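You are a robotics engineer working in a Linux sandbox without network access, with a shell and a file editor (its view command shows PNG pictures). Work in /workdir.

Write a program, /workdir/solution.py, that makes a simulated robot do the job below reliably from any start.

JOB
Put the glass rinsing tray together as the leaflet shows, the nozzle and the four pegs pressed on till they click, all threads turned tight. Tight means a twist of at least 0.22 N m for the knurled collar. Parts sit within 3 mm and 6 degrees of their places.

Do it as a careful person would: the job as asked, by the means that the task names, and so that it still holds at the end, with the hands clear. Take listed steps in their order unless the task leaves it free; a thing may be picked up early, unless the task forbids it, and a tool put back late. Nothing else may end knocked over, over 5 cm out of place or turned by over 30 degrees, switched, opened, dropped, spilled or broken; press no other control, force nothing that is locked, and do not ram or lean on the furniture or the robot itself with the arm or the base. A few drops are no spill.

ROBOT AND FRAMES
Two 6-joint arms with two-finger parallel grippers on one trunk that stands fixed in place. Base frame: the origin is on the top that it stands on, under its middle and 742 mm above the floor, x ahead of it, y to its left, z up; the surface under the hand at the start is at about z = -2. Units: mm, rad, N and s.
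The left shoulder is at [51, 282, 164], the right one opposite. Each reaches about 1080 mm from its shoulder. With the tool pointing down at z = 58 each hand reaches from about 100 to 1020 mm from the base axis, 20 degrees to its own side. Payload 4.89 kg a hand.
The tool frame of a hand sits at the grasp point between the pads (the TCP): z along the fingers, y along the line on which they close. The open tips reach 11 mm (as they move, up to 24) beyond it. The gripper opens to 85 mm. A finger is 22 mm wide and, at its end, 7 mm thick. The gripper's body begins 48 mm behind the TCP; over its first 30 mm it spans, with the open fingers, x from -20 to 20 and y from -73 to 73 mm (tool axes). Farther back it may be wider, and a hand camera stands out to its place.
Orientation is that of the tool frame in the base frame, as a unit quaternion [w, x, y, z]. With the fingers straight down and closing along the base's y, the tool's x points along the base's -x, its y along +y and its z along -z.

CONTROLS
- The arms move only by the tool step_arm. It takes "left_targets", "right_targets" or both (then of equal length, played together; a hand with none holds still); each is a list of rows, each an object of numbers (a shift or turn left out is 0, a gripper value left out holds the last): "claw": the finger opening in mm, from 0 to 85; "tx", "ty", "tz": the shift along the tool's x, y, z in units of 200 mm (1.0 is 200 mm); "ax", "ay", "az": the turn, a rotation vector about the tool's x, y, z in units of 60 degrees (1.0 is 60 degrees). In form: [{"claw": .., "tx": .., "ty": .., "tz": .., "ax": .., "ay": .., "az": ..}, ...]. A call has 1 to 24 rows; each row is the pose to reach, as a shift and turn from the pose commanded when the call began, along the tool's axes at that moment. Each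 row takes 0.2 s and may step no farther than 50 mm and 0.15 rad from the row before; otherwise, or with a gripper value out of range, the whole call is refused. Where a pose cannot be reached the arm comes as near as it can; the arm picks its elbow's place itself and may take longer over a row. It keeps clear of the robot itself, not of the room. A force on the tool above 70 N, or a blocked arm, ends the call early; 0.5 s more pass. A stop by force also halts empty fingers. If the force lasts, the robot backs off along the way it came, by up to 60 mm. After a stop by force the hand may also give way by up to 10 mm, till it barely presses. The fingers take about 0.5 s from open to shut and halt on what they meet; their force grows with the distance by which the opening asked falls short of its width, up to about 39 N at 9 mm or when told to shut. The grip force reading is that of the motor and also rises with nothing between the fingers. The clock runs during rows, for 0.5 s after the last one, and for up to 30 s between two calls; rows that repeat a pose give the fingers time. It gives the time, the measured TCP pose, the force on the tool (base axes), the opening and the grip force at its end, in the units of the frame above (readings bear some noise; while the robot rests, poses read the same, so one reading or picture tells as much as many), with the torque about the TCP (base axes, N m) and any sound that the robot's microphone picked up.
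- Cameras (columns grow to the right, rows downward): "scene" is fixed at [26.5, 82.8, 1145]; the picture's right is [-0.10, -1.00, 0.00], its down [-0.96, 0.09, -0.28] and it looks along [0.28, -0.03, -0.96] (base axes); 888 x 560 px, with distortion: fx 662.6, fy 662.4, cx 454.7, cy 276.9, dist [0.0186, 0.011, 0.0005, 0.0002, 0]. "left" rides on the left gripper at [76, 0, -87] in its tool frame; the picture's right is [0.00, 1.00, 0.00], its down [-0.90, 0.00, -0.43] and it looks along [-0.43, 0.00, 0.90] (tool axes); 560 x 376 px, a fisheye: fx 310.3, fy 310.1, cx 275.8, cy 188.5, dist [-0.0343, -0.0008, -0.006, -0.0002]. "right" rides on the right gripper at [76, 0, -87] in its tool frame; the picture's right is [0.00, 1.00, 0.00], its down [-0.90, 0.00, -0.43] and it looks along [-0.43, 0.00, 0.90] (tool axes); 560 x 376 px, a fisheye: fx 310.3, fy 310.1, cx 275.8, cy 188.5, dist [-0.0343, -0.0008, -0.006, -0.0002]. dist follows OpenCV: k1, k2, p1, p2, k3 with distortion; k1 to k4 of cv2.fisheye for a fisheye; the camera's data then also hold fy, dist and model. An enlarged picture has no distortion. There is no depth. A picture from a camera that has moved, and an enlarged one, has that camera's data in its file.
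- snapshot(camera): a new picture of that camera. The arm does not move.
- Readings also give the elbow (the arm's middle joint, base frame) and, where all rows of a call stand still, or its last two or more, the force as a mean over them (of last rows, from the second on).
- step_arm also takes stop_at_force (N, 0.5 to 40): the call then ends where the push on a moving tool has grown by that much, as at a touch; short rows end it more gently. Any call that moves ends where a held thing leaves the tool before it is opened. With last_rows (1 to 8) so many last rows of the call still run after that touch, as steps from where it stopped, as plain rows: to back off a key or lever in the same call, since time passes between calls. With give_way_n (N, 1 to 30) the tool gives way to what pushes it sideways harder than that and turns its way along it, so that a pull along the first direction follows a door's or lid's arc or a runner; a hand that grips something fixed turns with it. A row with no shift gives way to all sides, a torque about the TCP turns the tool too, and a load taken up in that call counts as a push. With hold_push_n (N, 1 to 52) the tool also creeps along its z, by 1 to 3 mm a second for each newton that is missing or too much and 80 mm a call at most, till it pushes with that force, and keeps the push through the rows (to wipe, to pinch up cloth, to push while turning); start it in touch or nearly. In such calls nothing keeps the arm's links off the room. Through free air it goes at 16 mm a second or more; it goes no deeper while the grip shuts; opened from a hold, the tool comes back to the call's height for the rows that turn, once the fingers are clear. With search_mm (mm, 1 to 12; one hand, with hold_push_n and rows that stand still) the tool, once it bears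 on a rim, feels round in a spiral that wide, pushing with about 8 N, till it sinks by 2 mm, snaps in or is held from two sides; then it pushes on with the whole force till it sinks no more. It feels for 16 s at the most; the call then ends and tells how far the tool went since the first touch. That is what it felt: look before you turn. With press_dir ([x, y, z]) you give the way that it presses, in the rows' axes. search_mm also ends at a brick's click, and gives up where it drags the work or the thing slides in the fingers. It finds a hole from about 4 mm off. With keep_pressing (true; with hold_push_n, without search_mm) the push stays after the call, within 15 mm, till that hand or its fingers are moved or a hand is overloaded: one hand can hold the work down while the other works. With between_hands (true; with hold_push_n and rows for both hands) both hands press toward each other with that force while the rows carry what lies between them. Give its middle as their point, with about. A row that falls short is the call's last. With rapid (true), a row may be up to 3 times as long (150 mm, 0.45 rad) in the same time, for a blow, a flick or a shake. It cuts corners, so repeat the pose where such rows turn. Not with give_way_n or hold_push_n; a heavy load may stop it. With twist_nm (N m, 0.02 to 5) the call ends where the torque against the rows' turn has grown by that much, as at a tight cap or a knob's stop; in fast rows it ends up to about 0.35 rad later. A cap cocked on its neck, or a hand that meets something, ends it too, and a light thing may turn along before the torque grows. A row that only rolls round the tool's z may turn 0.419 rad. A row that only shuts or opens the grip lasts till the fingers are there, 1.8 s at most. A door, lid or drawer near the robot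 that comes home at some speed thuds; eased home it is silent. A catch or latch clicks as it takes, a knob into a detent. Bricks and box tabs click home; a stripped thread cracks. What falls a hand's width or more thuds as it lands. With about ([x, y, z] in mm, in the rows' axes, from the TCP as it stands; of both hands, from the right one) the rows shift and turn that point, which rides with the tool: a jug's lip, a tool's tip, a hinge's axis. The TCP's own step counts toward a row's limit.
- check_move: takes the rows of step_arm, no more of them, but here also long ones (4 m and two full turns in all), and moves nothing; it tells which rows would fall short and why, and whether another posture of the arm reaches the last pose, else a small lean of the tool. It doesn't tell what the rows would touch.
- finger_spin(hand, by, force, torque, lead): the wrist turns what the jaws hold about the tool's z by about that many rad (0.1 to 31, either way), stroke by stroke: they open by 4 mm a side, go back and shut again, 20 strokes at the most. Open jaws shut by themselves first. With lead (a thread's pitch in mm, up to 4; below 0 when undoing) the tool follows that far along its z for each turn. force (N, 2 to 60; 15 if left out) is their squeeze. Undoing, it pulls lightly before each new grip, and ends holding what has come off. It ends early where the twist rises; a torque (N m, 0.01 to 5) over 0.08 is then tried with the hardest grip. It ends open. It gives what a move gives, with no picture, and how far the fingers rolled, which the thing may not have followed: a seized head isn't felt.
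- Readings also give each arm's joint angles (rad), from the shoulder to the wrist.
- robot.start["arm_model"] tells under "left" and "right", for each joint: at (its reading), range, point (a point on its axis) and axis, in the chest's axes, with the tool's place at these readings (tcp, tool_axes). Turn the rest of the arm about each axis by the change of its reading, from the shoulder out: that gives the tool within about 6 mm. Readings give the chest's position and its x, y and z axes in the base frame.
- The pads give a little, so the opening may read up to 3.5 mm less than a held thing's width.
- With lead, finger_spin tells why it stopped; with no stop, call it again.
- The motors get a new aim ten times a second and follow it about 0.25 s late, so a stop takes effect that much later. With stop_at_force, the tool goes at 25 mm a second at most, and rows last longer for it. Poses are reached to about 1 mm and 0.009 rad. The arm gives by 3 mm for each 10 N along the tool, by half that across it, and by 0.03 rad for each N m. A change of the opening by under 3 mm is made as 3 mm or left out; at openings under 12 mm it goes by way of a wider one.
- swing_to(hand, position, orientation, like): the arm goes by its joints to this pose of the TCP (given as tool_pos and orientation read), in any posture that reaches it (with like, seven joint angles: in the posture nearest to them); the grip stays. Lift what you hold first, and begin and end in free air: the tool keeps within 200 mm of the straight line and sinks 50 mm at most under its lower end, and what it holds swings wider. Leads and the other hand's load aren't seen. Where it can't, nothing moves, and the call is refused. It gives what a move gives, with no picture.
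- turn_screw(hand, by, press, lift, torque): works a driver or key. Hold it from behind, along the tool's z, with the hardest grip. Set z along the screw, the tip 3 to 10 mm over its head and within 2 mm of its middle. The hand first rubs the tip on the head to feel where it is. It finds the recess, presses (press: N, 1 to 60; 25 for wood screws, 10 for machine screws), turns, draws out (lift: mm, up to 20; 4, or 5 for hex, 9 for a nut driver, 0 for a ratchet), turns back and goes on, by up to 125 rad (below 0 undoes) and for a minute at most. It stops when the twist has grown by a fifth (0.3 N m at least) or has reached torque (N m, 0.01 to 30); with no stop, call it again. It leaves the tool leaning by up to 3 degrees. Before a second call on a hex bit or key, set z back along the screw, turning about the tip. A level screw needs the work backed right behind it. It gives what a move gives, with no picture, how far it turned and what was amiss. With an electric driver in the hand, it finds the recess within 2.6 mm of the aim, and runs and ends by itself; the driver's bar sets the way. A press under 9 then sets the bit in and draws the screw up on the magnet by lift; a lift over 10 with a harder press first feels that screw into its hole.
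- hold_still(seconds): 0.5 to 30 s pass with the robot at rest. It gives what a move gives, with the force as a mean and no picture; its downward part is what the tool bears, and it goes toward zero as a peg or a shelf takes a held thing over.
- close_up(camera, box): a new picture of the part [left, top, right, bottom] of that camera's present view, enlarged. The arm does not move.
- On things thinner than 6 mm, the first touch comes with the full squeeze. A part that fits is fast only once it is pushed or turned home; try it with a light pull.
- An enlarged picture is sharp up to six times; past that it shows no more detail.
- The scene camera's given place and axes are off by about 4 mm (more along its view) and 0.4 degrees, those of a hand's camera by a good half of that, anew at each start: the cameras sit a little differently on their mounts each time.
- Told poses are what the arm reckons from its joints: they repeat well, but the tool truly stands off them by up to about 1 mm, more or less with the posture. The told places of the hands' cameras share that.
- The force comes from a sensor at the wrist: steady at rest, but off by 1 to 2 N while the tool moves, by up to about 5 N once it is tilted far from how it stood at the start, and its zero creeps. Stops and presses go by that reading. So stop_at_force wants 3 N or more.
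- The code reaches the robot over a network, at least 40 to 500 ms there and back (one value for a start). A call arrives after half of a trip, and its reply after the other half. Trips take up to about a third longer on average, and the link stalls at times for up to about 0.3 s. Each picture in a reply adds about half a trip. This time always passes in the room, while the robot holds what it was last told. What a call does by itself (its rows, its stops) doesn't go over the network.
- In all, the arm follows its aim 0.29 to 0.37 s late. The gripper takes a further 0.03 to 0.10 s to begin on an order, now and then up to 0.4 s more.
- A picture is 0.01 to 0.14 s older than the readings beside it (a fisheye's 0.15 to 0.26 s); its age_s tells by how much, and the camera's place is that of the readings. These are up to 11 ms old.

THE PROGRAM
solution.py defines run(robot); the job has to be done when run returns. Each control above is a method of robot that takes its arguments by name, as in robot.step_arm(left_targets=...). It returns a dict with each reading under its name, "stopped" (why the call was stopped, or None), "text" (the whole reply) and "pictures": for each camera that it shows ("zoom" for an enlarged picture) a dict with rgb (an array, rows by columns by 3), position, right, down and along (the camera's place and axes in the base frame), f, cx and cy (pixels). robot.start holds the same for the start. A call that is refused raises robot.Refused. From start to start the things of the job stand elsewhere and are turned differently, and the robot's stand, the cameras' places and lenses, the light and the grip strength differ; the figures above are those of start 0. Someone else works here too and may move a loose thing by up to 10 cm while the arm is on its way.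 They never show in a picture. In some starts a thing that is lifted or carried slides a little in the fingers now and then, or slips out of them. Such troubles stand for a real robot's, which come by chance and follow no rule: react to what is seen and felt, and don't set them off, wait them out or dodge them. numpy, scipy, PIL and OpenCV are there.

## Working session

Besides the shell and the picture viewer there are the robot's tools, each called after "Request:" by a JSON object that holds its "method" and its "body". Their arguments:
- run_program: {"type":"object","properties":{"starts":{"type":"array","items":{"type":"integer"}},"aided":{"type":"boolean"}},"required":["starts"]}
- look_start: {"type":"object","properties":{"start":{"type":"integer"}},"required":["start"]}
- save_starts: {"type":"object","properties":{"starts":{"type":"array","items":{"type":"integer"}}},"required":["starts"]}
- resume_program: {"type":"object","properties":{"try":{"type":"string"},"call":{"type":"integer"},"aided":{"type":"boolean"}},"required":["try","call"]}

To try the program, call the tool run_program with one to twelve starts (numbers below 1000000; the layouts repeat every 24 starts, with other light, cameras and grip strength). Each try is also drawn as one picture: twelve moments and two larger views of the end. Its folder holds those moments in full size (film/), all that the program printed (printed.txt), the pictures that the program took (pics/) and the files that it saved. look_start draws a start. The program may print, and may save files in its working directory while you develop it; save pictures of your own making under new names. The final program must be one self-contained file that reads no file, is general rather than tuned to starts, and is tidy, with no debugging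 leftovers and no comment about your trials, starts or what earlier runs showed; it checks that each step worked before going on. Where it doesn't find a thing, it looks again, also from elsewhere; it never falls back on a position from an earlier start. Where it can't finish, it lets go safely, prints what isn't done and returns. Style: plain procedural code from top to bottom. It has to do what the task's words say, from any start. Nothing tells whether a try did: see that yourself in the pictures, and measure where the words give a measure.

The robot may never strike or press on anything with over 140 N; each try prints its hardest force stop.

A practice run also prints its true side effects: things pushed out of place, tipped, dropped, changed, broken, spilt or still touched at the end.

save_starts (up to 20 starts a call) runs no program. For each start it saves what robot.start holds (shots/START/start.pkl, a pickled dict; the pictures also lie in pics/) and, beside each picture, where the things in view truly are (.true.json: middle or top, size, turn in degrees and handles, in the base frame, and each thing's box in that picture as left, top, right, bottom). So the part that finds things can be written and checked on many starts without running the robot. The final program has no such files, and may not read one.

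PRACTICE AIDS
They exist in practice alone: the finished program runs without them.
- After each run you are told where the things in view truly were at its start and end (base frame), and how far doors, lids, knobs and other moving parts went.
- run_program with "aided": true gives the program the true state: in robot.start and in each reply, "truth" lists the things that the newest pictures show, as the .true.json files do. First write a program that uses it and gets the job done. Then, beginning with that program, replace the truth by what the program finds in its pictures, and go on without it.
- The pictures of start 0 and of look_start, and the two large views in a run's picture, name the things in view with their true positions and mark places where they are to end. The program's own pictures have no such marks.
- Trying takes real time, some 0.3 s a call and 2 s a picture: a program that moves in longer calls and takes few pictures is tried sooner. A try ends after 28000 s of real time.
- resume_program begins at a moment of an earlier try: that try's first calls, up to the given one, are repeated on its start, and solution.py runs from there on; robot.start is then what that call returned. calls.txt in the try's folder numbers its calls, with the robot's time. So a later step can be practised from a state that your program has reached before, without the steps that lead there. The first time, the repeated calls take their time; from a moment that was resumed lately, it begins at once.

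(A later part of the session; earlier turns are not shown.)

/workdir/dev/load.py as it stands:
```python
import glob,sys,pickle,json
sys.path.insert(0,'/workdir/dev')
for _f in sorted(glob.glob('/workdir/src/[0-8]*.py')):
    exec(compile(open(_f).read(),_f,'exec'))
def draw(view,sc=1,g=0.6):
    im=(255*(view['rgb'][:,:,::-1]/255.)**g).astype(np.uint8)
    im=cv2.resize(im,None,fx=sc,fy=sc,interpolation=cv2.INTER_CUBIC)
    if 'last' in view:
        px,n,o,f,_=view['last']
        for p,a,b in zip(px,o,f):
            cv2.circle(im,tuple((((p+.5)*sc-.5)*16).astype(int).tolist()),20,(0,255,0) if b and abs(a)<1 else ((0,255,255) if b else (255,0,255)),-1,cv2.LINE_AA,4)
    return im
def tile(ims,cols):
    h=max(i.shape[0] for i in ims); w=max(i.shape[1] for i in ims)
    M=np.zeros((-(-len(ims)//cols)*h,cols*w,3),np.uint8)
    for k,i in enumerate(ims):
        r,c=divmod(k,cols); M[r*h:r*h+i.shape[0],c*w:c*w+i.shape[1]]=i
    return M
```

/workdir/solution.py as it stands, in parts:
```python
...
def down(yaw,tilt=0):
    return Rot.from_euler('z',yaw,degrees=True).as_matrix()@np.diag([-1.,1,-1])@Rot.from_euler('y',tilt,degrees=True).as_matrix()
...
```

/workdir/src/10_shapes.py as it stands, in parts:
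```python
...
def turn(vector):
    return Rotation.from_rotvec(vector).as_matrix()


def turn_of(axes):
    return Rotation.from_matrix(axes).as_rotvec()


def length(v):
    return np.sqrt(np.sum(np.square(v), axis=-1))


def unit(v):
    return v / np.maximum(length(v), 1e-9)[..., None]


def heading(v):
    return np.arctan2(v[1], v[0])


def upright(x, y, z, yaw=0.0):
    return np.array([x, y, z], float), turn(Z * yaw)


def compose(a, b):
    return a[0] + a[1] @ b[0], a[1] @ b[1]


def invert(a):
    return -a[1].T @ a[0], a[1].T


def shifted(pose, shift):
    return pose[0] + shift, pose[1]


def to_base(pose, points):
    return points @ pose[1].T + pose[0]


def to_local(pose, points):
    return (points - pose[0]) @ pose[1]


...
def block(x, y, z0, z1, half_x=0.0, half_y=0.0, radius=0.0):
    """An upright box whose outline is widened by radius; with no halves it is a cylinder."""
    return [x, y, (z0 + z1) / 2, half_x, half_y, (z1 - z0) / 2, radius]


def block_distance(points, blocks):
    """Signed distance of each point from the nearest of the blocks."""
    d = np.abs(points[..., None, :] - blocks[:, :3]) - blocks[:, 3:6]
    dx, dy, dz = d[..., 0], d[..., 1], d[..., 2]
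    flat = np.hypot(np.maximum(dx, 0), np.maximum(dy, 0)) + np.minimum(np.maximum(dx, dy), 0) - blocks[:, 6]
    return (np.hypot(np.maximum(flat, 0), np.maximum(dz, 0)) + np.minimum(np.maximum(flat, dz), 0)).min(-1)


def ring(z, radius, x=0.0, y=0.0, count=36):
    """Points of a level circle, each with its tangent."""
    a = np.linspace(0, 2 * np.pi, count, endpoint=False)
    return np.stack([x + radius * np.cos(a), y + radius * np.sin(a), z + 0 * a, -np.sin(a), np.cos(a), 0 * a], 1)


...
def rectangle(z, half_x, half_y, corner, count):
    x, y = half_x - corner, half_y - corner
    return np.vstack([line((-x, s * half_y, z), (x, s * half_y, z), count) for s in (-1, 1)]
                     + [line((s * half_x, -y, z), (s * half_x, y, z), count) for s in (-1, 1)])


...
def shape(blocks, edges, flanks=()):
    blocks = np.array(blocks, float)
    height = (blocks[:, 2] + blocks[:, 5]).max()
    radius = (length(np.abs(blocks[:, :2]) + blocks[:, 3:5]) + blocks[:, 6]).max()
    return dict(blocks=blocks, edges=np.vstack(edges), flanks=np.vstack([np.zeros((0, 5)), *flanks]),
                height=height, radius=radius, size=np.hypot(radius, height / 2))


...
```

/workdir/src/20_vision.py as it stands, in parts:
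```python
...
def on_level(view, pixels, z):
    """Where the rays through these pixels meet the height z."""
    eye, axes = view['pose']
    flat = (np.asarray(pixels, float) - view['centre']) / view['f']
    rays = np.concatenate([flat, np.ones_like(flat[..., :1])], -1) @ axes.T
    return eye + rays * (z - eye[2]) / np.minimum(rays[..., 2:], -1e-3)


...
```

View /workdir/v/a.png

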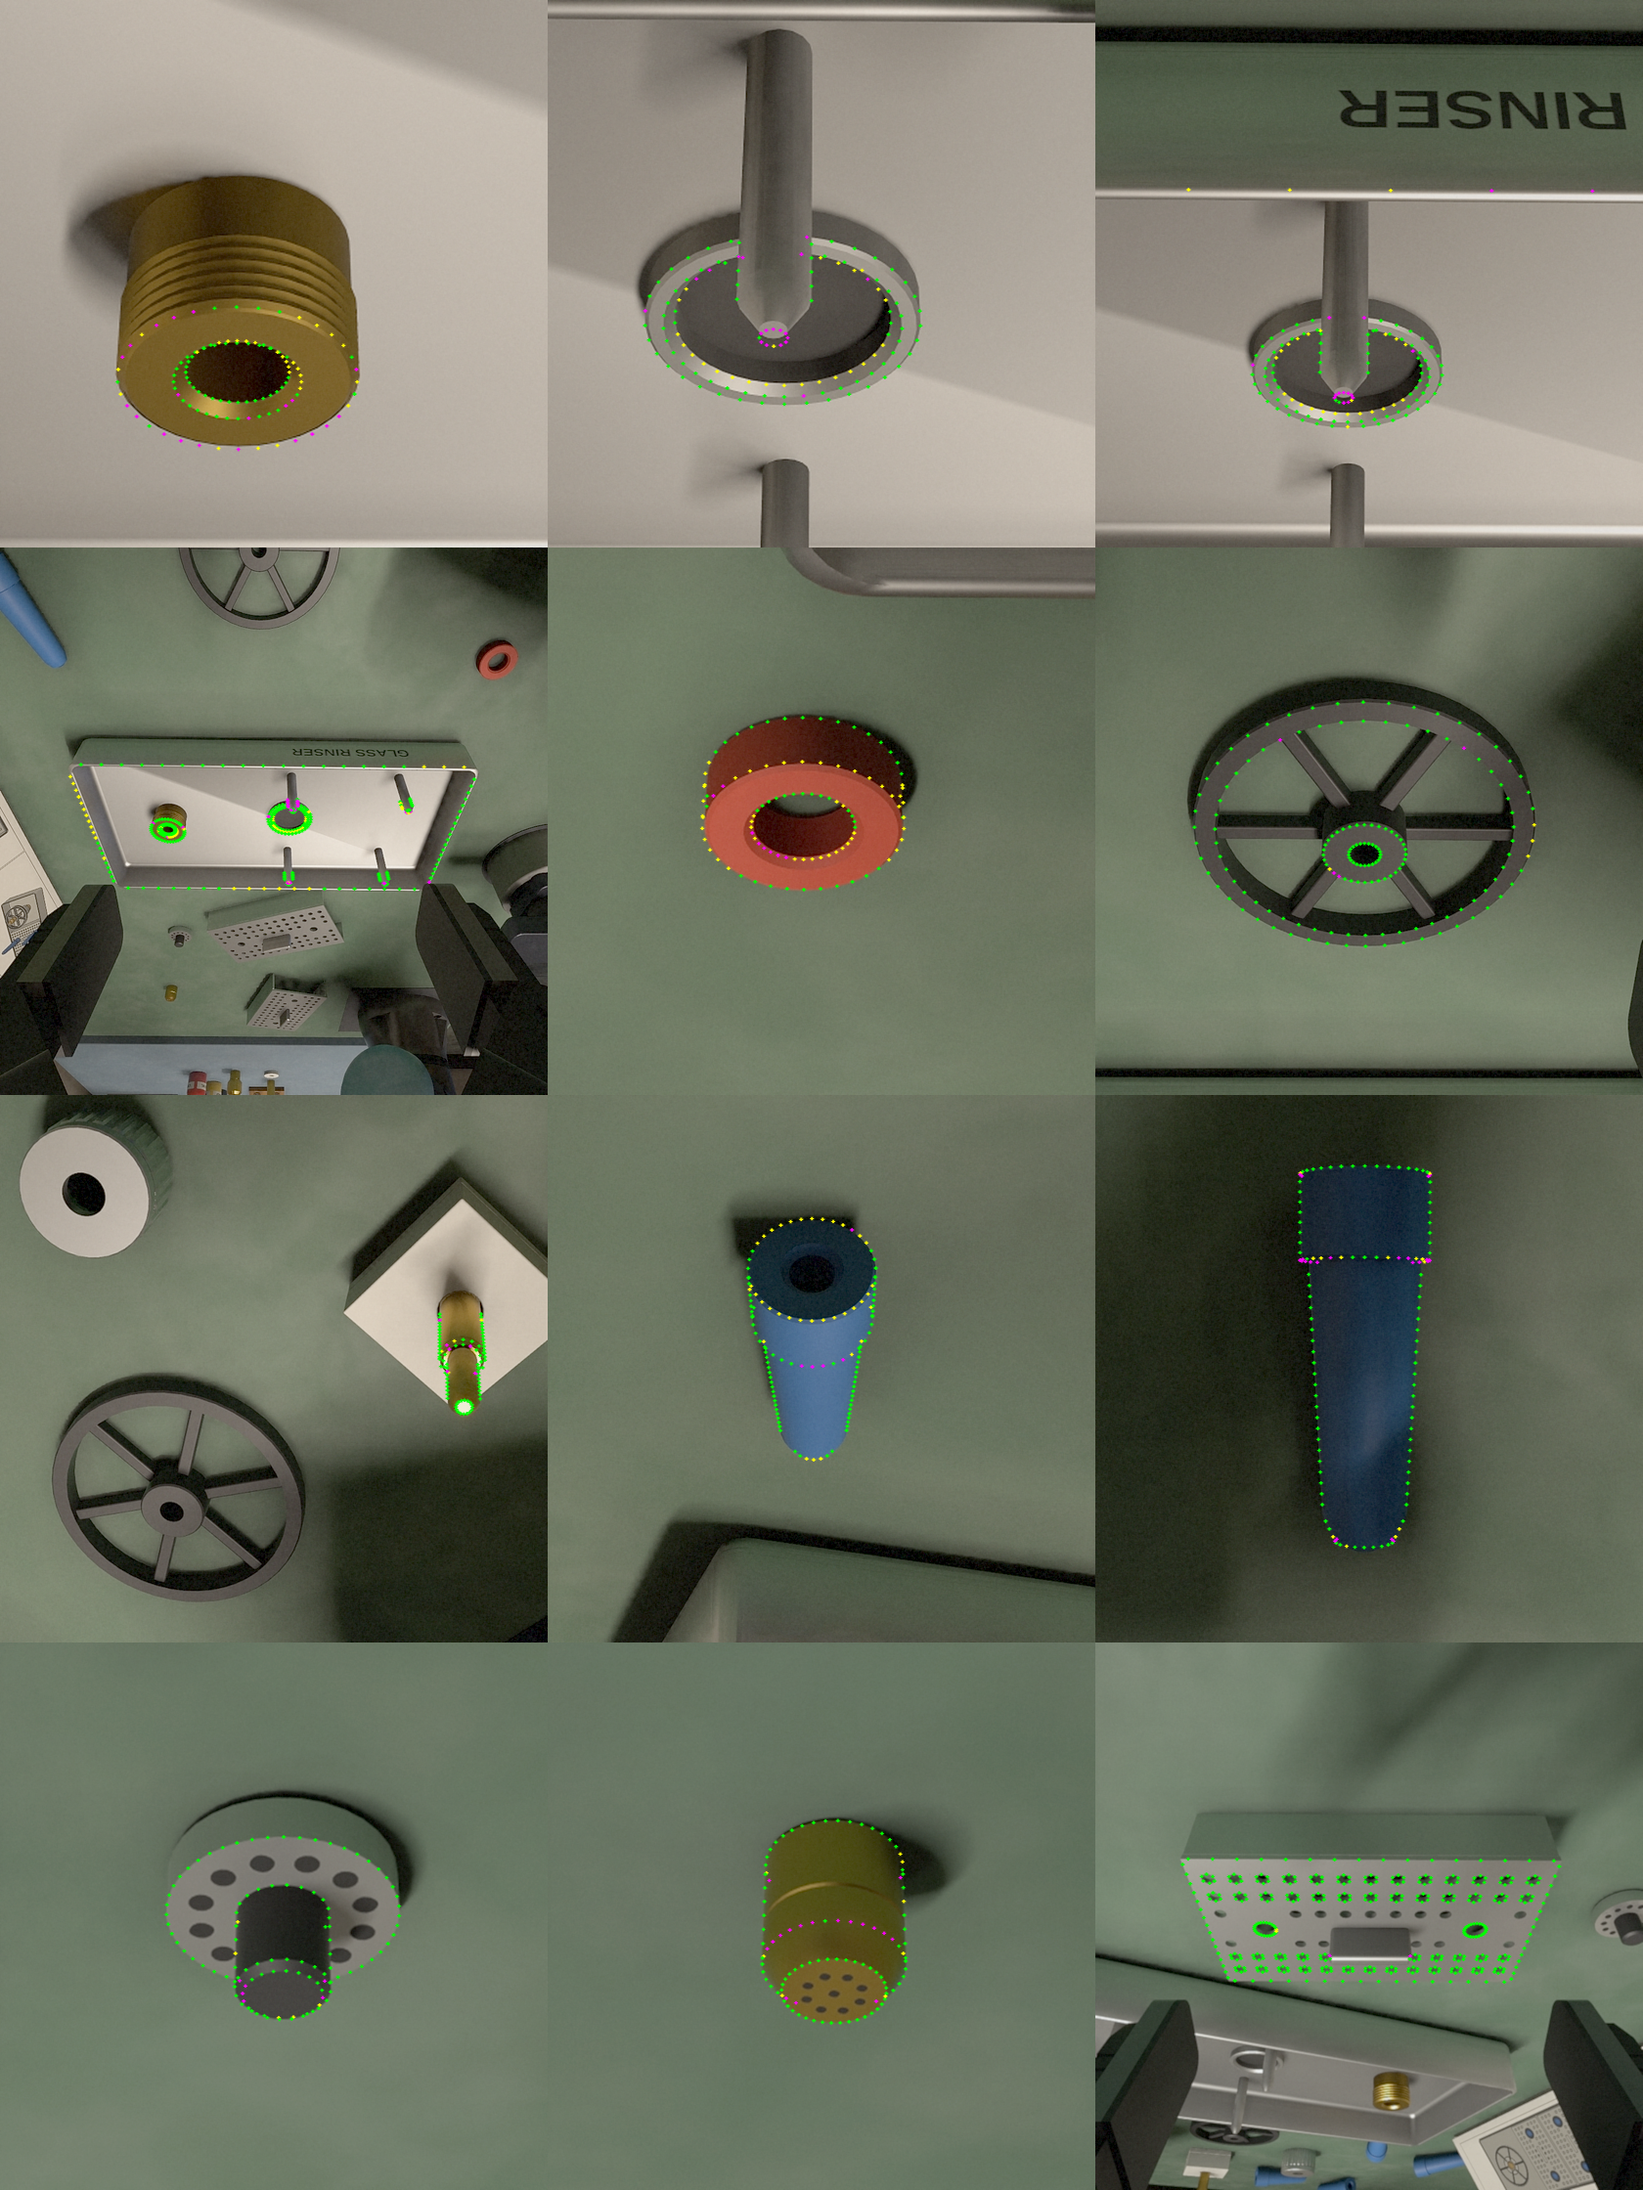

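```bash
cd /workdir; cat > src/30_arm.py <<'E'

# ---------------------------------------------------------------- the arms
# Joints are rows of six angles. The arms and hands are covered with balls (x, y, z, radius) to keep them clear.

SIDE = {'left': 1.0, 'right': -1.0}
OTHER = {'left': 'right', 'right': 'left'}
SHOULDER = np.array([60.0, 420.0, 164.0])
UPPER_ARM, FOREARM, WRIST_SIDE, WRIST_LINK, TOOL_LENGTH = 425.0, 392.0, 134.0, 100.0, 242.0
JOINT_LOW = np.array([-2.4, -1.3, 0.3, -1.0, 0.3, -2.9])
JOINT_HIGH = np.array([2.4, 1.8, 2.78, 4.6, 2.84, 2.9])
CAMERA_PLACE = np.array([76.0, 0.0, -87.0])
CAMERA_AXES = np.array([[0, 1, 0], [-0.90264, 0, -0.43040], [-0.43040, 0, 0.90264]]).T
WIDE_OPEN = 85.0
PARKS = [np.array([-out, 0.0, 1.5, 1.5, np.pi / 2, 0.0]) for out in (0.7, 0.0, 1.4, -0.4)]


def hand_axes(yaw, lean):
    """Fingers down, closing along the turned y; a lean above 0 tips the wrist away from the camera's side."""
    return turn(Z * yaw) @ np.diag([-1.0, 1.0, -1.0]) @ turn(Y * lean)


def tip_reach(opening):
    """How far the finger tips stand beyond the TCP."""
    return np.sqrt(57.5 ** 2 - (opening / 2 - 5.5) ** 2) - 33.0


def forward(hand, joints):
    """The tool's positions and axes, and the arm's balls from its foot to its wrist."""
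    s, q = SIDE[hand], np.atleast_2d(joints).T[..., None]
    ahead, inward = np.cos(q[0]) * X - s * np.sin(q[0]) * Y, -np.sin(q[0]) * X - s * np.cos(q[0]) * Y
    shoulder = SHOULDER * [1, s, 1] + 0 * ahead
    upper = UPPER_ARM * (np.sin(q[1]) * ahead + np.cos(q[1]) * Z)
    fore = FOREARM * (np.sin(q[1] + q[2]) * ahead + np.cos(q[1] + q[2]) * Z)
    elbow, wrist, pitch = shoulder + upper, shoulder + upper + fore, q[1] + q[2] - q[3]
    link = np.cos(pitch) * ahead - np.sin(pitch) * Z
    z = np.cos(q[4]) * inward - np.sin(q[4]) * (np.sin(pitch) * ahead + np.cos(pitch) * Z)
    x = s * np.sin(q[5]) * np.cross(z, link) - np.cos(q[5]) * link
    balls = ([(shoulder - 130 * Z, 82), (shoulder - 60 * Z, 68)] + [(shoulder + d * inward, 72) for d in (0, 70, 138)]
             + [(shoulder + 138 * inward + t * upper, r) for t, r in ((.18, 64), (.34, 54), (.5, 54), (.66, 54), (.82, 64))]
             + [(elbow + d * inward, 72) for d in (138, 70, 7)]
             + [(elbow + 7 * inward + t * fore, 47) for t in (.2, .33, .46, .6, .73, .86)]
             + [(wrist + d * inward, 50) for d in (-5, 45, 90, WRIST_SIDE)]
             + [(wrist + WRIST_SIDE * inward + 50 * link, 47)])
    return (wrist + WRIST_SIDE * inward + WRIST_LINK * link + TOOL_LENGTH * z, np.stack([x, np.cross(z, x), z], -1),
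            np.stack([np.hstack([centre, r + 0 * q[0]]) for centre, r in balls], 1))


def inverse(hand, poses):
    """The joints for each pose, elbow up; a row of NaN where it is out of reach."""
    s = SIDE[hand]
    position, axes = np.array([p[0] for p in poses]), np.array([p[1] for p in poses])
    x, z = axes[..., 0], axes[..., 2]
    w = position - TOOL_LENGTH * z - SHOULDER * [1, s, 1]
    with np.errstate(invalid='ignore', divide='ignore'):
        q0 = -s * heading(w.T) - np.arcsin(WRIST_SIDE / length(w[:, :2]))
        c, n = np.cos(q0)[:, None], np.sin(q0)[:, None]
        ahead, inward = c * X - s * n * Y, -n * X - s * c * Y
        q4 = np.arccos((z * inward).sum(1))
        pitch = np.arctan2(-(z * ahead).sum(1), -z[:, 2])
        link = np.cos(pitch)[:, None] * ahead - np.sin(pitch)[:, None] * Z
        w = w - WRIST_SIDE * inward - WRIST_LINK * link
        q2 = np.arccos((length(w) ** 2 - UPPER_ARM ** 2 - FOREARM ** 2) / (2 * UPPER_ARM * FOREARM))
        q1 = np.arctan2((w * ahead).sum(1), w[:, 2]) - np.arctan2(FOREARM * np.sin(q2), UPPER_ARM + FOREARM * np.cos(q2))
        q5 = np.arctan2(s * (x * np.cross(z, link)).sum(1), -(x * link).sum(1))
    joints = np.stack([q0, q1, q2, q1 + q2 - pitch, q4, q5], 1)
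    joints[~np.all((joints > JOINT_LOW) & (joints < JOINT_HIGH), 1)] = np.nan
    return joints


def hand_balls(opening):
    """In the tool's frame: first the wrist (3), then the gripper's body and camera (6), then the fingers."""
    tip, y = tip_reach(opening), opening / 2
    finger = np.array([(0, 40 + opening / 7, -70, 24), (0, y / 2 + 32, tip / 2 - 59, 21)]
                      + [(x, y + 14, tip - 48, 16) for x in (-5, 5)]
                      + [(x, y + 6, tip - d, 8) for x in (-5, 5) for d in (19, 29)]
                      + [(x, y + 3.5, tip - d, 4) for x in (-7.5, 0, 7.5) for d in (4, 11)])
    body = [(0, 0, z, 44) for z in (-275, -240, -200, -160, -125)]
    return np.vstack([body, [(0, 0, -70, 26), (81, 0, -99, 24), (55, 0, -118, 14), (-43, 0, -105, 22)],
                      finger, finger * [1, -1, 1, 1]])


def finger_blocks(opening):
    """The fingers in the tool's frame, for what they hide from the camera."""
    tip = tip_reach(opening)
    return np.array([block(0, s * (opening / 2 + out), tip - back, tip - front, half_x, half_y) for s in (-1, 1)
                     for out, back, front, half_x, half_y in ((3.5, 38, -1.5, 12.5, 5), (8, 38, 10, 12.5, 6),
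                                                              (16, 90, 36, 20, 18))])


def load_balls(kind, pose):
    """Balls that fill a carried thing's outline, given its pose in the tool's frame."""
    balls = []
    for x, y, z, half_x, half_y, half_z, radius in SHAPES[kind]['blocks']:
        r = min(half_z, half_x + radius, 12.0)
        rim = rectangle(0, half_x - r, half_y - r, 0, 5) if half_x else ring(0, radius - r, count=int(radius - r) // 2 + 1)
        balls += [np.c_[to_base(pose, rim[:, :3] + [x, y, level]), np.full(len(rim), r)]
                  for level in np.linspace(z - half_z + r, z + half_z - r, int(np.ceil(half_z / r)))]
    return np.vstack(balls)


def robot_balls(hand, joints, in_tool):
    """The arm's balls and those that ride on the tool, in the base frame, for each row of joints."""
    position, axes, arm = forward(hand, joints)
    centres = position[:, None] + in_tool[:, :3] @ np.swapaxes(axes, 1, 2)
    return arm, np.concatenate([centres, 0 * centres[..., :1] + in_tool[:, 3:]], -1)


def gap_between(a, b):
    return (length(a[:, :, None, :3] - b[:, None, :, :3]) - a[:, :, None, 3] - b[:, None, :, 3]).min((1, 2))


def gap_to_obstacles(balls, obstacles):
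    """The least gap for each row of balls, 100 at the most. An obstacle is (pose, blocks)."""
    gaps = np.full(balls.shape[:2], 100.0)
    for pose, blocks in obstacles:
        local = to_local(pose, balls[..., :3])
        extent = blocks[:, 3:6] + blocks[:, 6:] * [1, 1, 0]
        outside = np.maximum((blocks[:, :3] - extent).min(0) - local, local - (blocks[:, :3] + extent).max(0))
        near = outside.max(-1) - balls[..., 3] < 40
        if near.any():
            gaps[near] = np.minimum(gaps[near], block_distance(local[near], blocks) - balls[near][:, 3])
    return gaps.min(1)


def clearance(hand, joints, in_tool, obstacles, other_joints=None):
    """For each row of joints, the room to spare toward the obstacles, the arm itself and the other arm."""
    gaps = np.full(len(joints), -1000.0)
    reached = ~np.isnan(joints[:, 0])
    if reached.any():
        arm, tool = robot_balls(hand, joints[reached], in_tool)
        whole = np.concatenate([arm[:, 5:] + [0, 0, 0, 8], tool], 1)
        parts = [gap_to_obstacles(whole, obstacles),
                 gap_between(np.concatenate([arm[:, 18:], tool], 1), arm[:, :9]) - 10,
                 gap_between(tool[:, 4:], arm[:, 13:20]) - 5]
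        if other_joints is not None:
            other = np.concatenate(robot_balls(OTHER[hand], other_joints, hand_balls(WIDE_OPEN)), 1)
            parts.append(gap_between(whole, other[:, other[0, :, 3] > 7]) - 15)
        gaps[reached] = np.min(parts, 0)
    return gaps


def joint_path(hand, corners, step=20.0):
    """Joints along straight legs from corner to corner, so fine that no part of the arm goes much over step."""
    path = [corners[0][None]]
    for a, b in zip(corners, corners[1:]):
        balls = np.concatenate(robot_balls(hand, np.linspace(a, b, 6), hand_balls(WIDE_OPEN)), 1)
        count = int(np.ceil(5 * length(np.diff(balls, axis=0)).max() / step)) + 1
        path.append(np.linspace(a, b, count + 1)[1:])
    return np.vstack(path)


def plan_path(hand, start, goal, in_tool, obstacles, other_joints):
    """A clear way from start to goal, directly or over one or two other postures; None if there is none."""
    ends = clearance(hand, np.array([start, goal]), in_tool, obstacles, other_joints)
    position, axes, _ = forward(hand, [start, goal])
    above = [inverse(hand, [(p + Z * rise, a) for rise in (50, 120, 200)]) for p, a in zip(position, axes)]
    routes = [[]] + [[a, b] for a, b in zip(*above)]
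    for scatter in (60, 150, 300):
        poses = [(position.mean(0) + RANDOM.normal(size=3) * scatter + Z * scatter,
                  hand_axes(RANDOM.uniform(-np.pi, np.pi), 0)) for _ in range(30)]
        vias = inverse(hand, poses)
        vias[:20, 5] = (start[5] + goal[5]) / 2
        vias = vias[clearance(hand, vias, in_tool, obstacles, other_joints) > 15]
        vias = sorted(vias, key=lambda via: length(via - start) + length(via - goal))
        routes += [[via] for via in vias] + [[above[0][1], via, above[1][1]] for via in vias]
    for route in routes:
        path = joint_path(hand, [start, *(via for via in route if not np.isnan(via[0])), goal])
        ramp = 2.0 * np.arange(len(path)) - 3
        needed = np.minimum(12, np.minimum(ends[0] + ramp, ends[1] + ramp[::-1]))
        if np.all(clearance(hand, path, in_tool, obstacles, other_joints) >= needed):
            return path
    return None

E
cat > src/40_move.py <<'E'

# ---------------------------------------------------------------- moving
# job holds all that is known: the robot, its last readings, the things, the room, and what a hand carries.
# A step that doesn't work raises RuntimeError; the caller lets go, looks again and tries anew.

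CAMERA_POST = [(upright(0, 0, 0), np.array([block(0, 0, -20, 70, radius=66), block(-25, 0, 60, 130, 115, 32)])),
               ((100 * Z, turn(Y * -0.23)), np.array([block(0, 0, 0, 1200, radius=28)]))]


def call(job, control, **arguments):
    reply = getattr(job['robot'], control)(**arguments)
    job['now'] = {**job['now'], **reply}
    log_call(job, control, arguments, reply)  #D
    return reply


def joints_of(job, hand):
    return np.delete(job['now'][hand + '_joint angles'], 2)


def tool_pose(job, hand):
    quaternion = np.roll(job['now'][hand + '_orientation'], -1)
    return np.array(job['now'][hand + '_tool_pos'], float), Rotation.from_quat(quaternion).as_matrix()


def opening_of(job, hand):
    return float(np.clip(job['now'][hand + '_gripper_width'], 0, WIDE_OPEN))


def level(z):
    return upright(0, 0, z), np.array([block(0, 0, -500, 0, 3000, 3000)])


def obstacles_of(job, without=(), floor=0.0):
    """The room, the table (raised by floor) and all things but the named ones and the one that is carried."""
    skipped = [id(thing) for thing in without]
    return [level(job['table'] + floor), *CAMERA_POST, *job['room']] + [
        (thing['pose'], SHAPES[thing['kind']]['blocks']) for thing in job['things']
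        if thing['pose'] is not None and not thing['hand'] and id(thing) not in skipped]


def carried_by(job, hand):
    return next((thing for thing in job['things'] if thing['hand'] == hand), None)


def rows_to(job, hand, poses):
    back = invert(tool_pose(job, hand))
    steps = [compose(back, pose) for pose in poses]
    return [dict(zip(('tx', 'ty', 'tz', 'ax', 'ay', 'az'), np.r_[shift / 200, turn_of(axes) * 3 / np.pi].tolist()))
            for shift, axes in steps]


def follow(job, hand, poses, **options):
    """Takes the tool through the poses; tells whether it went through all without a stop."""
    for first in range(0, len(poses), 20):
        rows = rows_to(job, hand, poses[first:first + 20])
        if call(job, 'step_arm', **{hand + '_targets': rows}, **options)['stopped']:
            return False
    return True


def move(job, hand, goal, step=30.0, **options):
    """Goes straight to the pose, by step mm a row."""
    position, axes = tool_pose(job, hand)
    shift, spin = goal[0] - position, turn_of(goal[1] @ axes.T)
    count = int(max(length(shift) / step, length(spin) / 0.12)) + 1
    poses = [(position + shift * t, turn(spin * t) @ axes) for t in np.arange(1, count + 1) / count]
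    return follow(job, hand, poses, **options)


def set_opening(job, hand, opening):
    call(job, 'step_arm', **{hand + '_targets': [{'claw': float(opening)}] * 3})
    return opening_of(job, hand)


def travel(job, hand, goal):
    """Takes the arm to these joints, round all that is known to be in the way."""
    if np.isnan(goal[0]):
        raise RuntimeError('the pose is out of reach')
    in_tool, load = hand_balls(opening_of(job, hand)), carried_by(job, hand)
    if load:
        in_tool = np.vstack([in_tool, load_balls(load['kind'], load['hold'])])
    path = plan_path(hand, joints_of(job, hand), goal, in_tool, obstacles_of(job, floor=40), joints_of(job, OTHER[hand]))
    if path is None:
        raise RuntimeError('there is no clear way for the arm')
    fine = list(zip(*forward(hand, joint_path(hand, path[[0, -1]] if len(path) < 3 else path, 8.0))[:2]))
    poses = [tool_pose(job, hand)]
    for pose, following in zip(fine, fine[1:]):
        if length(following[0] - poses[-1][0]) > 44 or length(turn_of(following[1] @ poses[-1][1].T)) > 0.13:
            poses.append(pose)
    if not follow(job, hand, poses[1:] + fine[-1:]) or length(tool_pose(job, hand)[0] - fine[-1][0]) > 5:
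        raise RuntimeError('the arm stopped on its way: %s' % job['now']['stopped'])


def park(job, hand, joints=PARKS[0]):
    if length((joints_of(job, hand) - joints)[:5]) > 0.05:
        travel(job, hand, joints)


# ---------------------------------------------------------------- taking pictures

def camera_in_tool(job, hand):
    """The hand camera's pose in the tool's frame, as calibrated."""
    error = job['camera_error'][hand]
    return np.mean(job['told_mounts'][hand], 0) + error[:3], turn(error[3:]) @ CAMERA_AXES


def corrected(told, error):
    """A hand camera's pose from the told one and from how it sits on its mount (shift and turn, in the tool's axes)."""
    tool = told[1] @ CAMERA_AXES.T
    return told[0] + tool @ error[:3], tool @ turn(error[3:]) @ CAMERA_AXES


def look(job, hand, middle, radius):
    """An enlarged picture, by that hand's camera, of what lies within the radius of the point."""
    tool = tool_pose(job, hand)
    lens = job['robot'].start['pictures'][hand]
    q = to_local(compose(tool, (CAMERA_PLACE, CAMERA_AXES)), middle)
    flat = (q[:2] + radius * np.array([[-1, 0], [1, 0], [0, -1], [0, 1]])) / max(q[2], 20.0)
    matrix = np.array([[lens['f'], 0, lens['cx']], [0, lens['fy'], lens['cy']], [0, 0, 1]])
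    pixels = cv2.fisheye.distortPoints(flat[None], matrix, np.array(lens['dist'], float))[0]
    size = np.array(lens['rgb'].shape[1::-1])
    low = np.clip(pixels.min(0), 0, size - 50)
    picture = call(job, 'close_up', camera=hand, box=np.r_[low, np.clip(pixels.max(0), low + 50, size)].tolist())
    picture = picture['pictures']['zoom']
    axes = np.stack([picture['right'], picture['down'], picture['along']], 1)
    told = np.array(picture['position'], float), turn(turn_of(axes))
    job['told_mounts'][hand].append(to_local(tool, told[0]))
    view = dict(rgb=np.ascontiguousarray(picture['rgb']), f=picture['f'], centre=np.array([picture['cx'], picture['cy']]),
                hand=hand, told=told, pose=corrected(told, job['camera_error'][hand]),
                screens=[(tool, finger_blocks(opening_of(job, hand)))])
    log_view(job, view)  #D
    return view


def viewpoints(job, hand, target, distance, slants):
    """Clear postures from which the camera sees the target, as (joints, yaw, slant); a slant of 0 looks straight down."""
    aim = CAMERA_AXES @ unit(np.array([0, -0.14, 1]))
    ways = [(yaw, slant) for yaw in np.radians(np.arange(0, 360, 20)) for slant in slants]
    axes = [hand_axes(yaw, np.arcsin(-aim[0]) - slant) for yaw, slant in ways]
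    joints = inverse(hand, [(target - a @ (distance * aim + CAMERA_PLACE), a) for a in axes])
    in_tool, other = hand_balls(WIDE_OPEN), joints_of(job, OTHER[hand])
    clear = np.flatnonzero(clearance(hand, joints, in_tool, obstacles_of(job, floor=40), other) > 15)
    found = []
    for i in clear:
        sight = np.c_[target - np.outer(np.linspace(10, distance, 12), axes[i] @ aim), np.full(12, 15.0)][None]
        arms = np.concatenate([forward(hand, joints[i])[2], forward(OTHER[hand], other)[2]], 1)
        if gap_between(sight, arms) > 0 and gap_to_obstacles(sight, CAMERA_POST) > 0:
            found.append((joints[i], *ways[i]))
    return found


def look_from_above(job, hand, target, radius, variety=0.0):
    """Moves the camera over the target and looks; with variety, from a side picked by chance. None if it can't."""
    options = viewpoints(job, hand, target, 150 + 1.5 * radius, (-0.25, 0.0, 0.25, 0.5, 0.75))
    if not options:
        return None
    now = joints_of(job, hand)
    travel(job, hand, min(options, key=lambda o: 4 * abs(o[2] - 0.2) + length(o[0] - now) + variety * RANDOM.random())[0])
    call(job, 'hold_still', seconds=0.5)
    return look(job, hand, target, radius)

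E
cat > src/05_debug.py <<'E'
import pickle as _pk, time as _tm, os as _os  #D
_LOG = {'n': 0, 'v': 0, 't0': _tm.time()}  #D
def _fmt(a):  #D
    import numpy as np  #D
    if isinstance(a, tuple) and len(a) == 2 and getattr(a[1], 'shape', 0) == (3, 3):  #D
        return '%s ax%s yaw%.1f' % (np.round(a[0], 2).tolist(), np.round(a[1][:, 2], 3).tolist(), np.degrees(np.arctan2(a[1][1, 0], a[1][0, 0])))  #D
    if isinstance(a, (np.ndarray, float, np.floating)):  #D
        return str(np.round(a, 2).tolist())  #D
    return str(a)  #D
def log(*a):  #D
    open('log.txt', 'a').write('[%d v%d %ds] ' % (_LOG['n'], _LOG['v'], _tm.time() - _LOG['t0']) + ' '.join(_fmt(x) for x in a) + '\n')  #D
def log_call(job, control, arguments, reply):  #D
    _LOG['n'] += 1  #D
    known = ('clock', 'left_', 'right_', 'chest', 'left joints allow', 'right joints allow')  #D
    extra = [l for l in reply['text'].split('\n') if not l.startswith(known) and 'times; it has' not in l]  #D
    h = arguments.get('hand') or ('left' if 'left_targets' in arguments else 'right' if 'right_targets' in arguments else None)  #D
    if h:  #D
        log('   .', control, h, len(arguments.get(h + '_targets', [])), {k: v for k, v in arguments.items() if 'targets' not in k and k != 'hand'} or '', reply.get(h + '_tool_pos'), 'F', reply.get(h + '_force'), 'T', reply.get(h + '_torque'), 'w', reply.get(h + '_gripper_width'), reply.get(h + '_finger_force'))  #D
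    if extra or reply['stopped']:  #D
        log('   !', reply['stopped'], '|', ' ; '.join(extra))  #D
def log_view(job, view):  #D
    _LOG['v'] += 1  #D
    import cv2  #D
    v = dict(view, rgb=cv2.imencode('.jpg', view['rgb'], [cv2.IMWRITE_JPEG_QUALITY, 97, cv2.IMWRITE_JPEG_SAMPLING_FACTOR, cv2.IMWRITE_JPEG_SAMPLING_FACTOR_444])[1], truth=job['now'].get('truth'), n=_LOG['n'], table=job['table'], mount=camera_in_tool(job, view['hand']))  #D
    _pk.dump(v, open('views.pkl', 'ab'))  #D
E
cat > dev/build.py <<'E'
import glob,sys,re
mode=sys.argv[1]
files=sorted(glob.glob('/workdir/src/[0-8]*.py'))
main=sys.argv[2] if len(sys.argv)>2 else '/workdir/src/90_run.py'
t=''.join(open(f).read() for f in files+[main])
if mode=='final':
    t=''.join(l for l in t.splitlines(True) if not l.rstrip().endswith('#D'))
compile(t,'s','exec')
open('/workdir/solution.py','w').write(t)
print(len(t.splitlines()),'lines')
E
cat >> dev/load.py <<'E'
def views(run):
    out=[];f=open(run+'/views.pkl','rb')
    while True:
        try:v=pickle.load(f)
        except EOFError:break
        v['rgb']=cv2.imdecode(v['rgb'],1);out.append(v)
    return out
def log(*a): 
    if VERBOSE: print(' '.join(_fmt(x) for x in a))
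VERBOSE=False
E
cat > dev/m_survey.py <<'E'
def run(robot):
    job = dict(robot=robot, now=robot.start, things=[], table=-5.0,
               room=[level(90), (upright(0, 0, 0), np.array([block(900, 0, 0, 275, 500, 2000), block(1100, 0, 0, 2000, 500, 2000)]))],
               camera_error={hand: np.zeros(6) for hand in SIDE}, told_mounts={hand: [] for hand in SIDE})
    for hand in SIDE:
        pose = tool_pose(job, hand)
        move(job, hand, shifted(pose, Z * max(340 - pose[0][2], 1)))
    for hand in ('right','left'):
        park(job, hand)
    T=[t for t in robot.start['truth'] if t['name']=='rinser pan'][0]
    for hand, s in SIDE.items():
        for x, y in [(530,560),(330,560),(130,590),(220,400),(330,330),(530,330),(530,110),(330,110),(130,110),(100,240)]:
            try:
                v=look_from_above(job, hand, np.array([x, s*y, 0.0]), 180)
                log('tile',x,s*y,v and v['pose'])
            except RuntimeError as e:
                print(x,s*y,e)
        park(job, hand)
E
python3 dev/build.py dev dev/m_survey.py; df -h /workdir | tail -1
```

```text
654 lines
/dev/vda        252G  1.7G   80G   3% /
```

Request:
{"method": "run_program", "body": {"starts": [4,7,20], "aided": true}}

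```text
start 4: the program ran to its end; ended at 94 s after 66 calls; force stops 0; side effects: none; picture: runs/007_start4/film.png
truly, at the start (base frame, mm): rinser pan middle [317.0, -84.0, 26.0], turned 87.0 degrees; drain strainer middle [430.0, 264.0, 9.0], turned 142.0 degrees; valve stem middle [375.0, -433.0, 41.0], turned -80.0 degrees; red seal middle [476.0, -35.0, 3.0], turned 139.0 degrees; black rinser star middle [169.0, -329.0, 6.0], turned 89.0 degrees; drip grid middle [258.0, 242.0, 22.0], turned 87.0 degrees; drip grid middle [253.0, 413.0, 22.0], turned 61.0 degrees; knurled collar middle [316.0, -333.0, 11.0], turned 96.0 degrees; spray nozzle middle [563.0, 238.0, 9.0], turned -44.0 degrees; blue glass peg middle [468.0, -153.0, 9.0], turned 126.0 degrees; blue glass peg middle [529.0, -408.0, 9.0], turned -169.0 degrees; blue glass peg middle [452.0, -334.0, 9.0], turned -68.0 degrees; blue glass peg middle [521.0, -488.0, 9.0], turned 94.0 degrees; leaflet middle [618.0, -51.0, 131.0], turned -92.0 degrees; stem holder middle [375.0, -433.0, 10.0], turned -80.0 degrees
truly, at the end (base frame, mm): rinser pan middle [317.0, -84.0, 26.0], turned 87.0 degrees; drain strainer middle [430.0, 264.0, 9.0], turned 142.0 degrees; valve stem middle [375.0, -433.0, 41.0], turned -80.0 degrees; red seal middle [476.0, -35.0, 3.0], turned 139.0 degrees; black rinser star middle [169.0, -329.0, 6.0], turned 89.0 degrees; drip grid middle [258.0, 242.0, 22.0], turned 87.0 degrees; drip grid middle [253.0, 413.0, 22.0], turned 61.0 degrees; knurled collar middle [316.0, -333.0, 11.0], turned 96.0 degrees; spray nozzle middle [563.0, 238.0, 9.0], turned -44.0 degrees; blue glass peg middle [468.0, -153.0, 9.0], turned 126.0 degrees;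 blue glass peg middle [529.0, -408.0, 9.0], turned -169.0 degrees; blue glass peg middle [452.0, -334.0, 9.0], turned -68.0 degrees; blue glass peg middle [521.0, -488.0, 9.0], turned 94.0 degrees; stem holder middle [375.0, -433.0, 10.0], turned -80.0 degrees

start 7: the program ran to its end; ended at 96 s after 66 calls; force stops 0; side effects: none; picture: runs/007_start7/film.png
truly, at the start (base frame, mm): rinser pan middle [241.0, -7.0, 27.0], turned -109.0 degrees; drain strainer middle [440.0, 249.0, 10.0], turned 48.0 degrees; valve stem middle [424.0, -383.0, 42.0], turned -83.0 degrees; red seal middle [475.0, -206.0, 4.0], turned -70.0 degrees; black rinser star middle [312.0, -283.0, 7.0], turned -55.0 degrees; drip grid middle [241.0, 258.0, 23.0], turned -100.0 degrees; drip grid middle [258.0, 432.0, 23.0], turned -10.0 degrees; knurled collar middle [418.0, -101.0, 12.0], turned 151.0 degrees; spray nozzle middle [367.0, 273.0, 10.0], turned -83.0 degrees; blue glass peg middle [105.0, -269.0, 10.0], turned -9.0 degrees; blue glass peg middle [473.0, -301.0, 10.0], turned 139.0 degrees; blue glass peg middle [29.0, -244.0, 10.0], turned -179.0 degrees; blue glass peg middle [546.0, -399.0, 10.0], turned 169.0 degrees; leaflet middle [591.0, 41.0, 132.0], turned -92.0 degrees; stem holder middle [424.0, -383.0, 11.0], turned -83.0 degrees
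truly, at the end (base frame, mm): rinser pan middle [241.0, -7.0, 27.0], turned -109.0 degrees; drain strainer middle [440.0, 249.0, 10.0], turned 48.0 degrees; valve stem middle [424.0, -383.0, 42.0], turned -83.0 degrees; red seal middle [475.0, -206.0, 4.0], turned -70.0 degrees; black rinser star middle [312.0, -283.0, 7.0], turned -55.0 degrees; drip grid middle [241.0, 258.0, 23.0], turned -100.0 degrees; drip grid middle [258.0, 432.0, 23.0], turned -10.0 degrees; knurled collar middle [418.0, -101.0, 12.0], turned 151.0 degrees; spray nozzle middle [367.0, 273.0, 10.0], turned -83.0 degrees; blue glass peg middle [105.0, -269.0, 10.0], turned -9.0 degrees; blue glass peg middle [473.0, -301.0, 10.0], turned 139.0 degrees; blue glass peg middle [29.0, -244.0, 10.0], turned -179.0 degrees; blue glass peg middle [546.0, -399.0, 10.0], turned 169.0 degrees; red chilli oil pot middle [421.0, 839.0, 32.0], turned -90.0 degrees

start 20: the program ran to its end; ended at 82 s after 66 calls; force stops 0; side effects: none; picture: runs/007_start20/film.png
truly, at the start (base frame, mm): rinser pan middle [168.0, -65.0, 25.0], turned -87.0 degrees; drain strainer middle [309.0, 32.0, 8.0], turned -171.0 degrees; valve stem middle [361.0, -323.0, 40.0], turned -85.0 degrees; red seal middle [285.0, -295.0, 2.0], turned 95.0 degrees; black rinser star middle [470.0, -228.0, 5.0], turned -84.0 degrees; drip grid middle [81.0, 191.0, 21.0], turned 68.0 degrees; drip grid middle [312.0, 461.0, 21.0], turned 99.0 degrees; knurled collar middle [484.0, -402.0, 10.0], turned -65.0 degrees; spray nozzle middle [202.0, 204.0, 8.0], turned 12.0 degrees; blue glass peg middle [340.0, -76.0, 8.0], turned 22.0 degrees; blue glass peg middle [210.0, -486.0, 8.0], turned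 -162.0 degrees; blue glass peg middle [112.0, -308.0, 8.0], turned 178.0 degrees; blue glass peg middle [248.0, -368.0, 8.0], turned 160.0 degrees; leaflet middle [508.0, 88.0, 130.0], turned -84.0 degrees; stem holder middle [361.0, -323.0, 9.0], turned -85.0 degrees
truly, at the end (base frame, mm): rinser pan middle [168.0, -65.0, 25.0], turned -87.0 degrees; drain strainer middle [309.0, 32.0, 8.0], turned -171.0 degrees; valve stem middle [361.0, -323.0, 40.0], turned -85.0 degrees; red seal middle [285.0, -295.0, 2.0], turned 95.0 degrees; black rinser star middle [470.0, -228.0, 5.0], turned -84.0 degrees; drip grid middle [81.0, 191.0, 21.0], turned 68.0 degrees; drip grid middle [312.0, 461.0, 21.0], turned 99.0 degrees; knurled collar middle [484.0, -402.0, 10.0], turned -65.0 degrees; spray nozzle middle [202.0, 204.0, 8.0], turned 12.0 degrees; blue glass peg middle [340.0, -76.0, 8.0], turned 22.0 degrees; blue glass peg middle [210.0, -486.0, 8.0], turned -162.0 degrees; blue glass peg middle [112.0, -308.0, 8.0], turned 178.0 degrees; blue glass peg middle [248.0, -368.0, 8.0], turned 160.0 degrees
```

```bash
cd /workdir; tail -3 runs/007_start20/log.txt; grep '!' runs/007_start*/log.txt | head; python3 - <<'E'
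import sys;sys.path.insert(0,'dev')
from load import *
V=views('runs/007_start7')
cv2.imwrite('v/a.png',tile([draw(v,0.55,0.8) for v in V],5))
print([round(length(v['pose'][0]-on_level(v,[280,280],0))/v['f'],2).item() for v in V])
E
```

```text
[63 v19 64s]    . step_arm right 6  [68.6, -250.9, 315.1] F [1.3, 1.1, -0.2] T [-0.15, 0.18, 0.0] w 85.3 0.0
[65 v20 65s] tile 100 -240.0 [3.2, -276.5, 408.0] ax[0.352, 0.132, -0.927] yaw110.0
[66 v20 68s]    . step_arm right 17  [521.8, -634.6, 375.2] F [0.7, 0.2, -0.4] T [-0.04, 0.12, -0.03] w 85.3 0.0
[0.72, 0.72, 0.72, 0.72, 0.72, 0.72, 0.72, 0.72, 0.72, 0.72, 0.73, 0.73, 0.73, 0.73, 0.73, 0.73, 0.73, 0.73, 0.73, 0.73]
```

View /workdir/v/a.png

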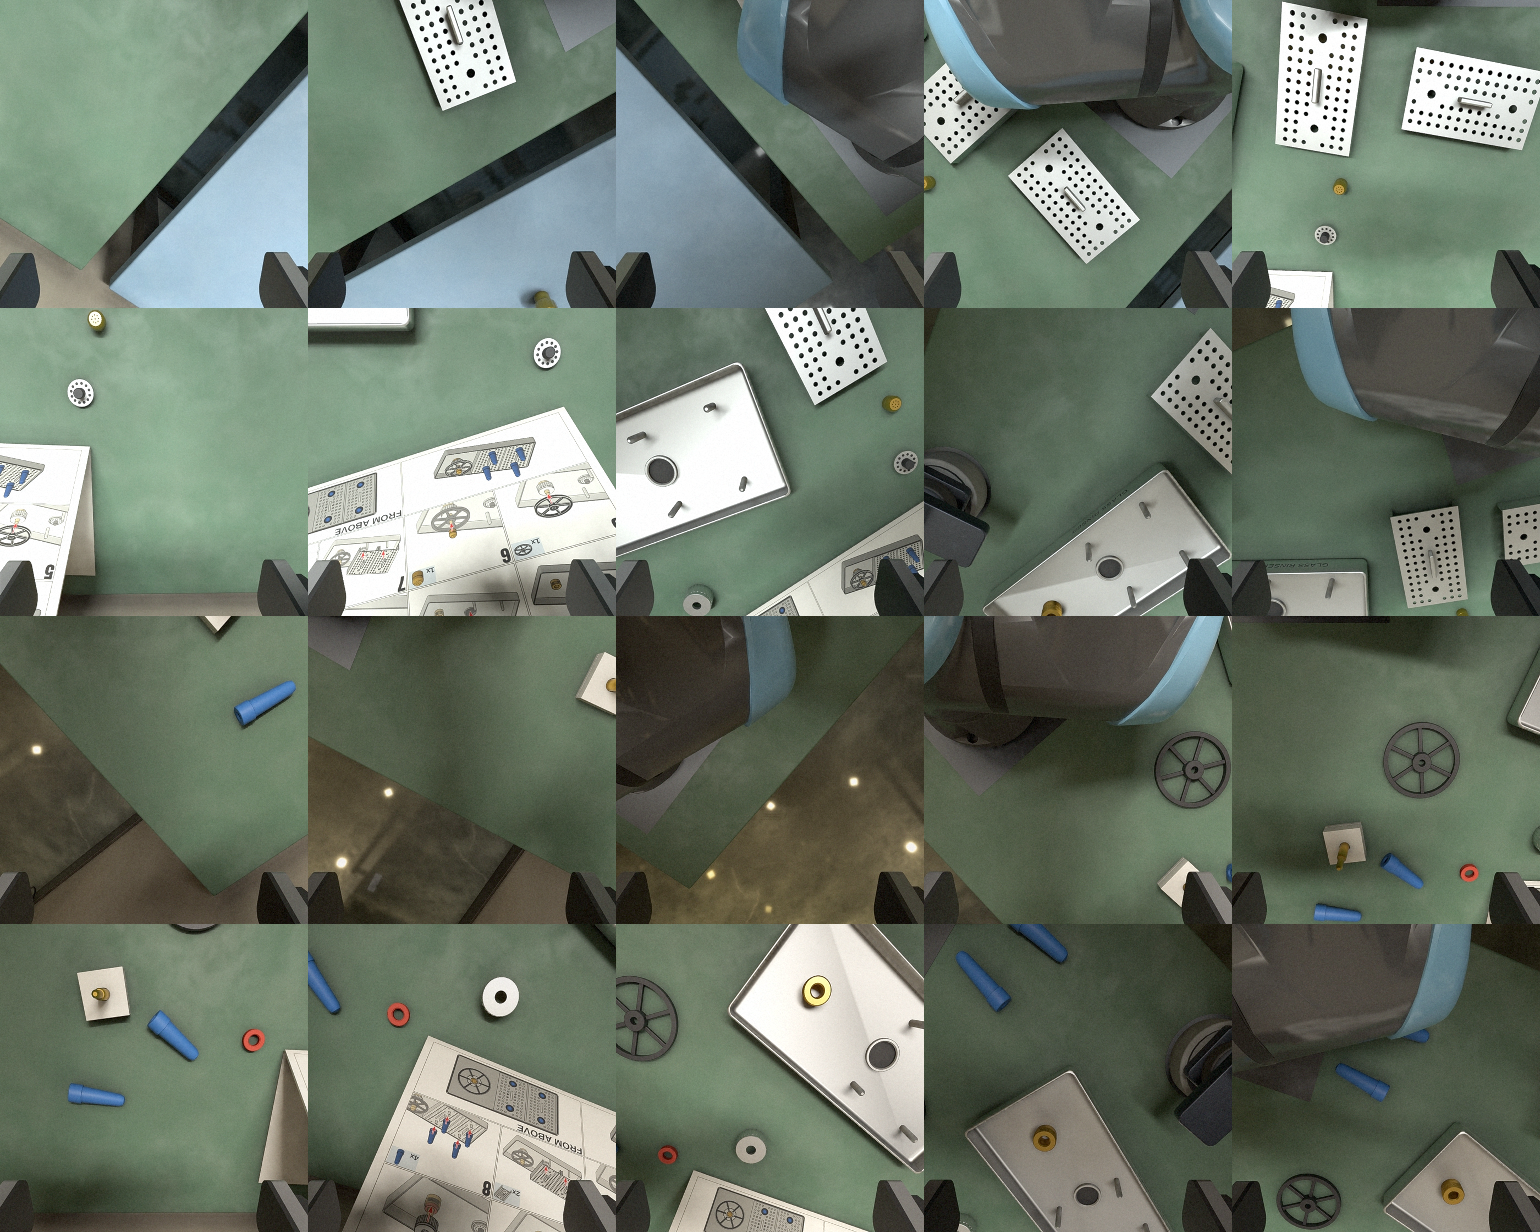

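```bash
cd /workdir; cat > dev/m_survey.py <<'E'
def run(robot):
    job = dict(robot=robot, now=robot.start, things=[], table=-5.0,
               room=[level(90), (upright(0, 0, 0), np.array([block(900, 0, 0, 275, 500, 2000), block(1100, 0, 0, 2000, 500, 2000)]))],
               camera_error={hand: np.zeros(6) for hand in SIDE}, told_mounts={hand: [] for hand in SIDE})
    for hand in SIDE:
        pose = tool_pose(job, hand)
        move(job, hand, shifted(pose, Z * max(340 - pose[0][2], 1)))
    for hand in ('right','left'):
        park(job, hand)
    for hand, s in SIDE.items():
        for x, y in [(530,540),(330,560),(150,590),(230,400),(330,330),(540,330),(520,110),(330,130),(240,0),(130,130),(90,230)]:
            try:
                v=look_from_above(job, hand, np.array([x, s*y, 0.0]), 180)
                log('tile',x,s*y,v and v['pose'])
            except RuntimeError as e:
                print(x,s*y,e)
        park(job, hand)
    T=[t for t in robot.start['truth'] if t['name']=='rinser pan'][0]
    L=[t for t in robot.start['truth'] if t['name']=='leaflet'][0]
    job['room']=[level(70),(upright(*L['centre'][:2],0,np.radians(L['yaw'])),np.array([block(0,0,0,270,210,97)]))]
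    c=np.array(T['centre'])
    for hand in SIDE:
        options=viewpoints(job,hand,c,290,(-0.3,0.1,0.55))
        axes=forward(hand,[o[0] for o in options])[1].reshape(-1,9)
        chosen=[0]
        while len(chosen)<7:
            chosen.append(int(length(axes[:,None]-axes[chosen]).min(1).argmax()))
        for q in sorted((options[i][0] for i in chosen),key=lambda q:q[5]):
            try:
                travel(job,hand,q)
            except RuntimeError as e:
                print('cal',q.round(2),e)
            call(job, 'hold_still', seconds=0.5)
            look(job,hand,c,125)
        park(job,hand)
E
python3 dev/build.py dev dev/m_survey.py
```

```text
671 lines
```

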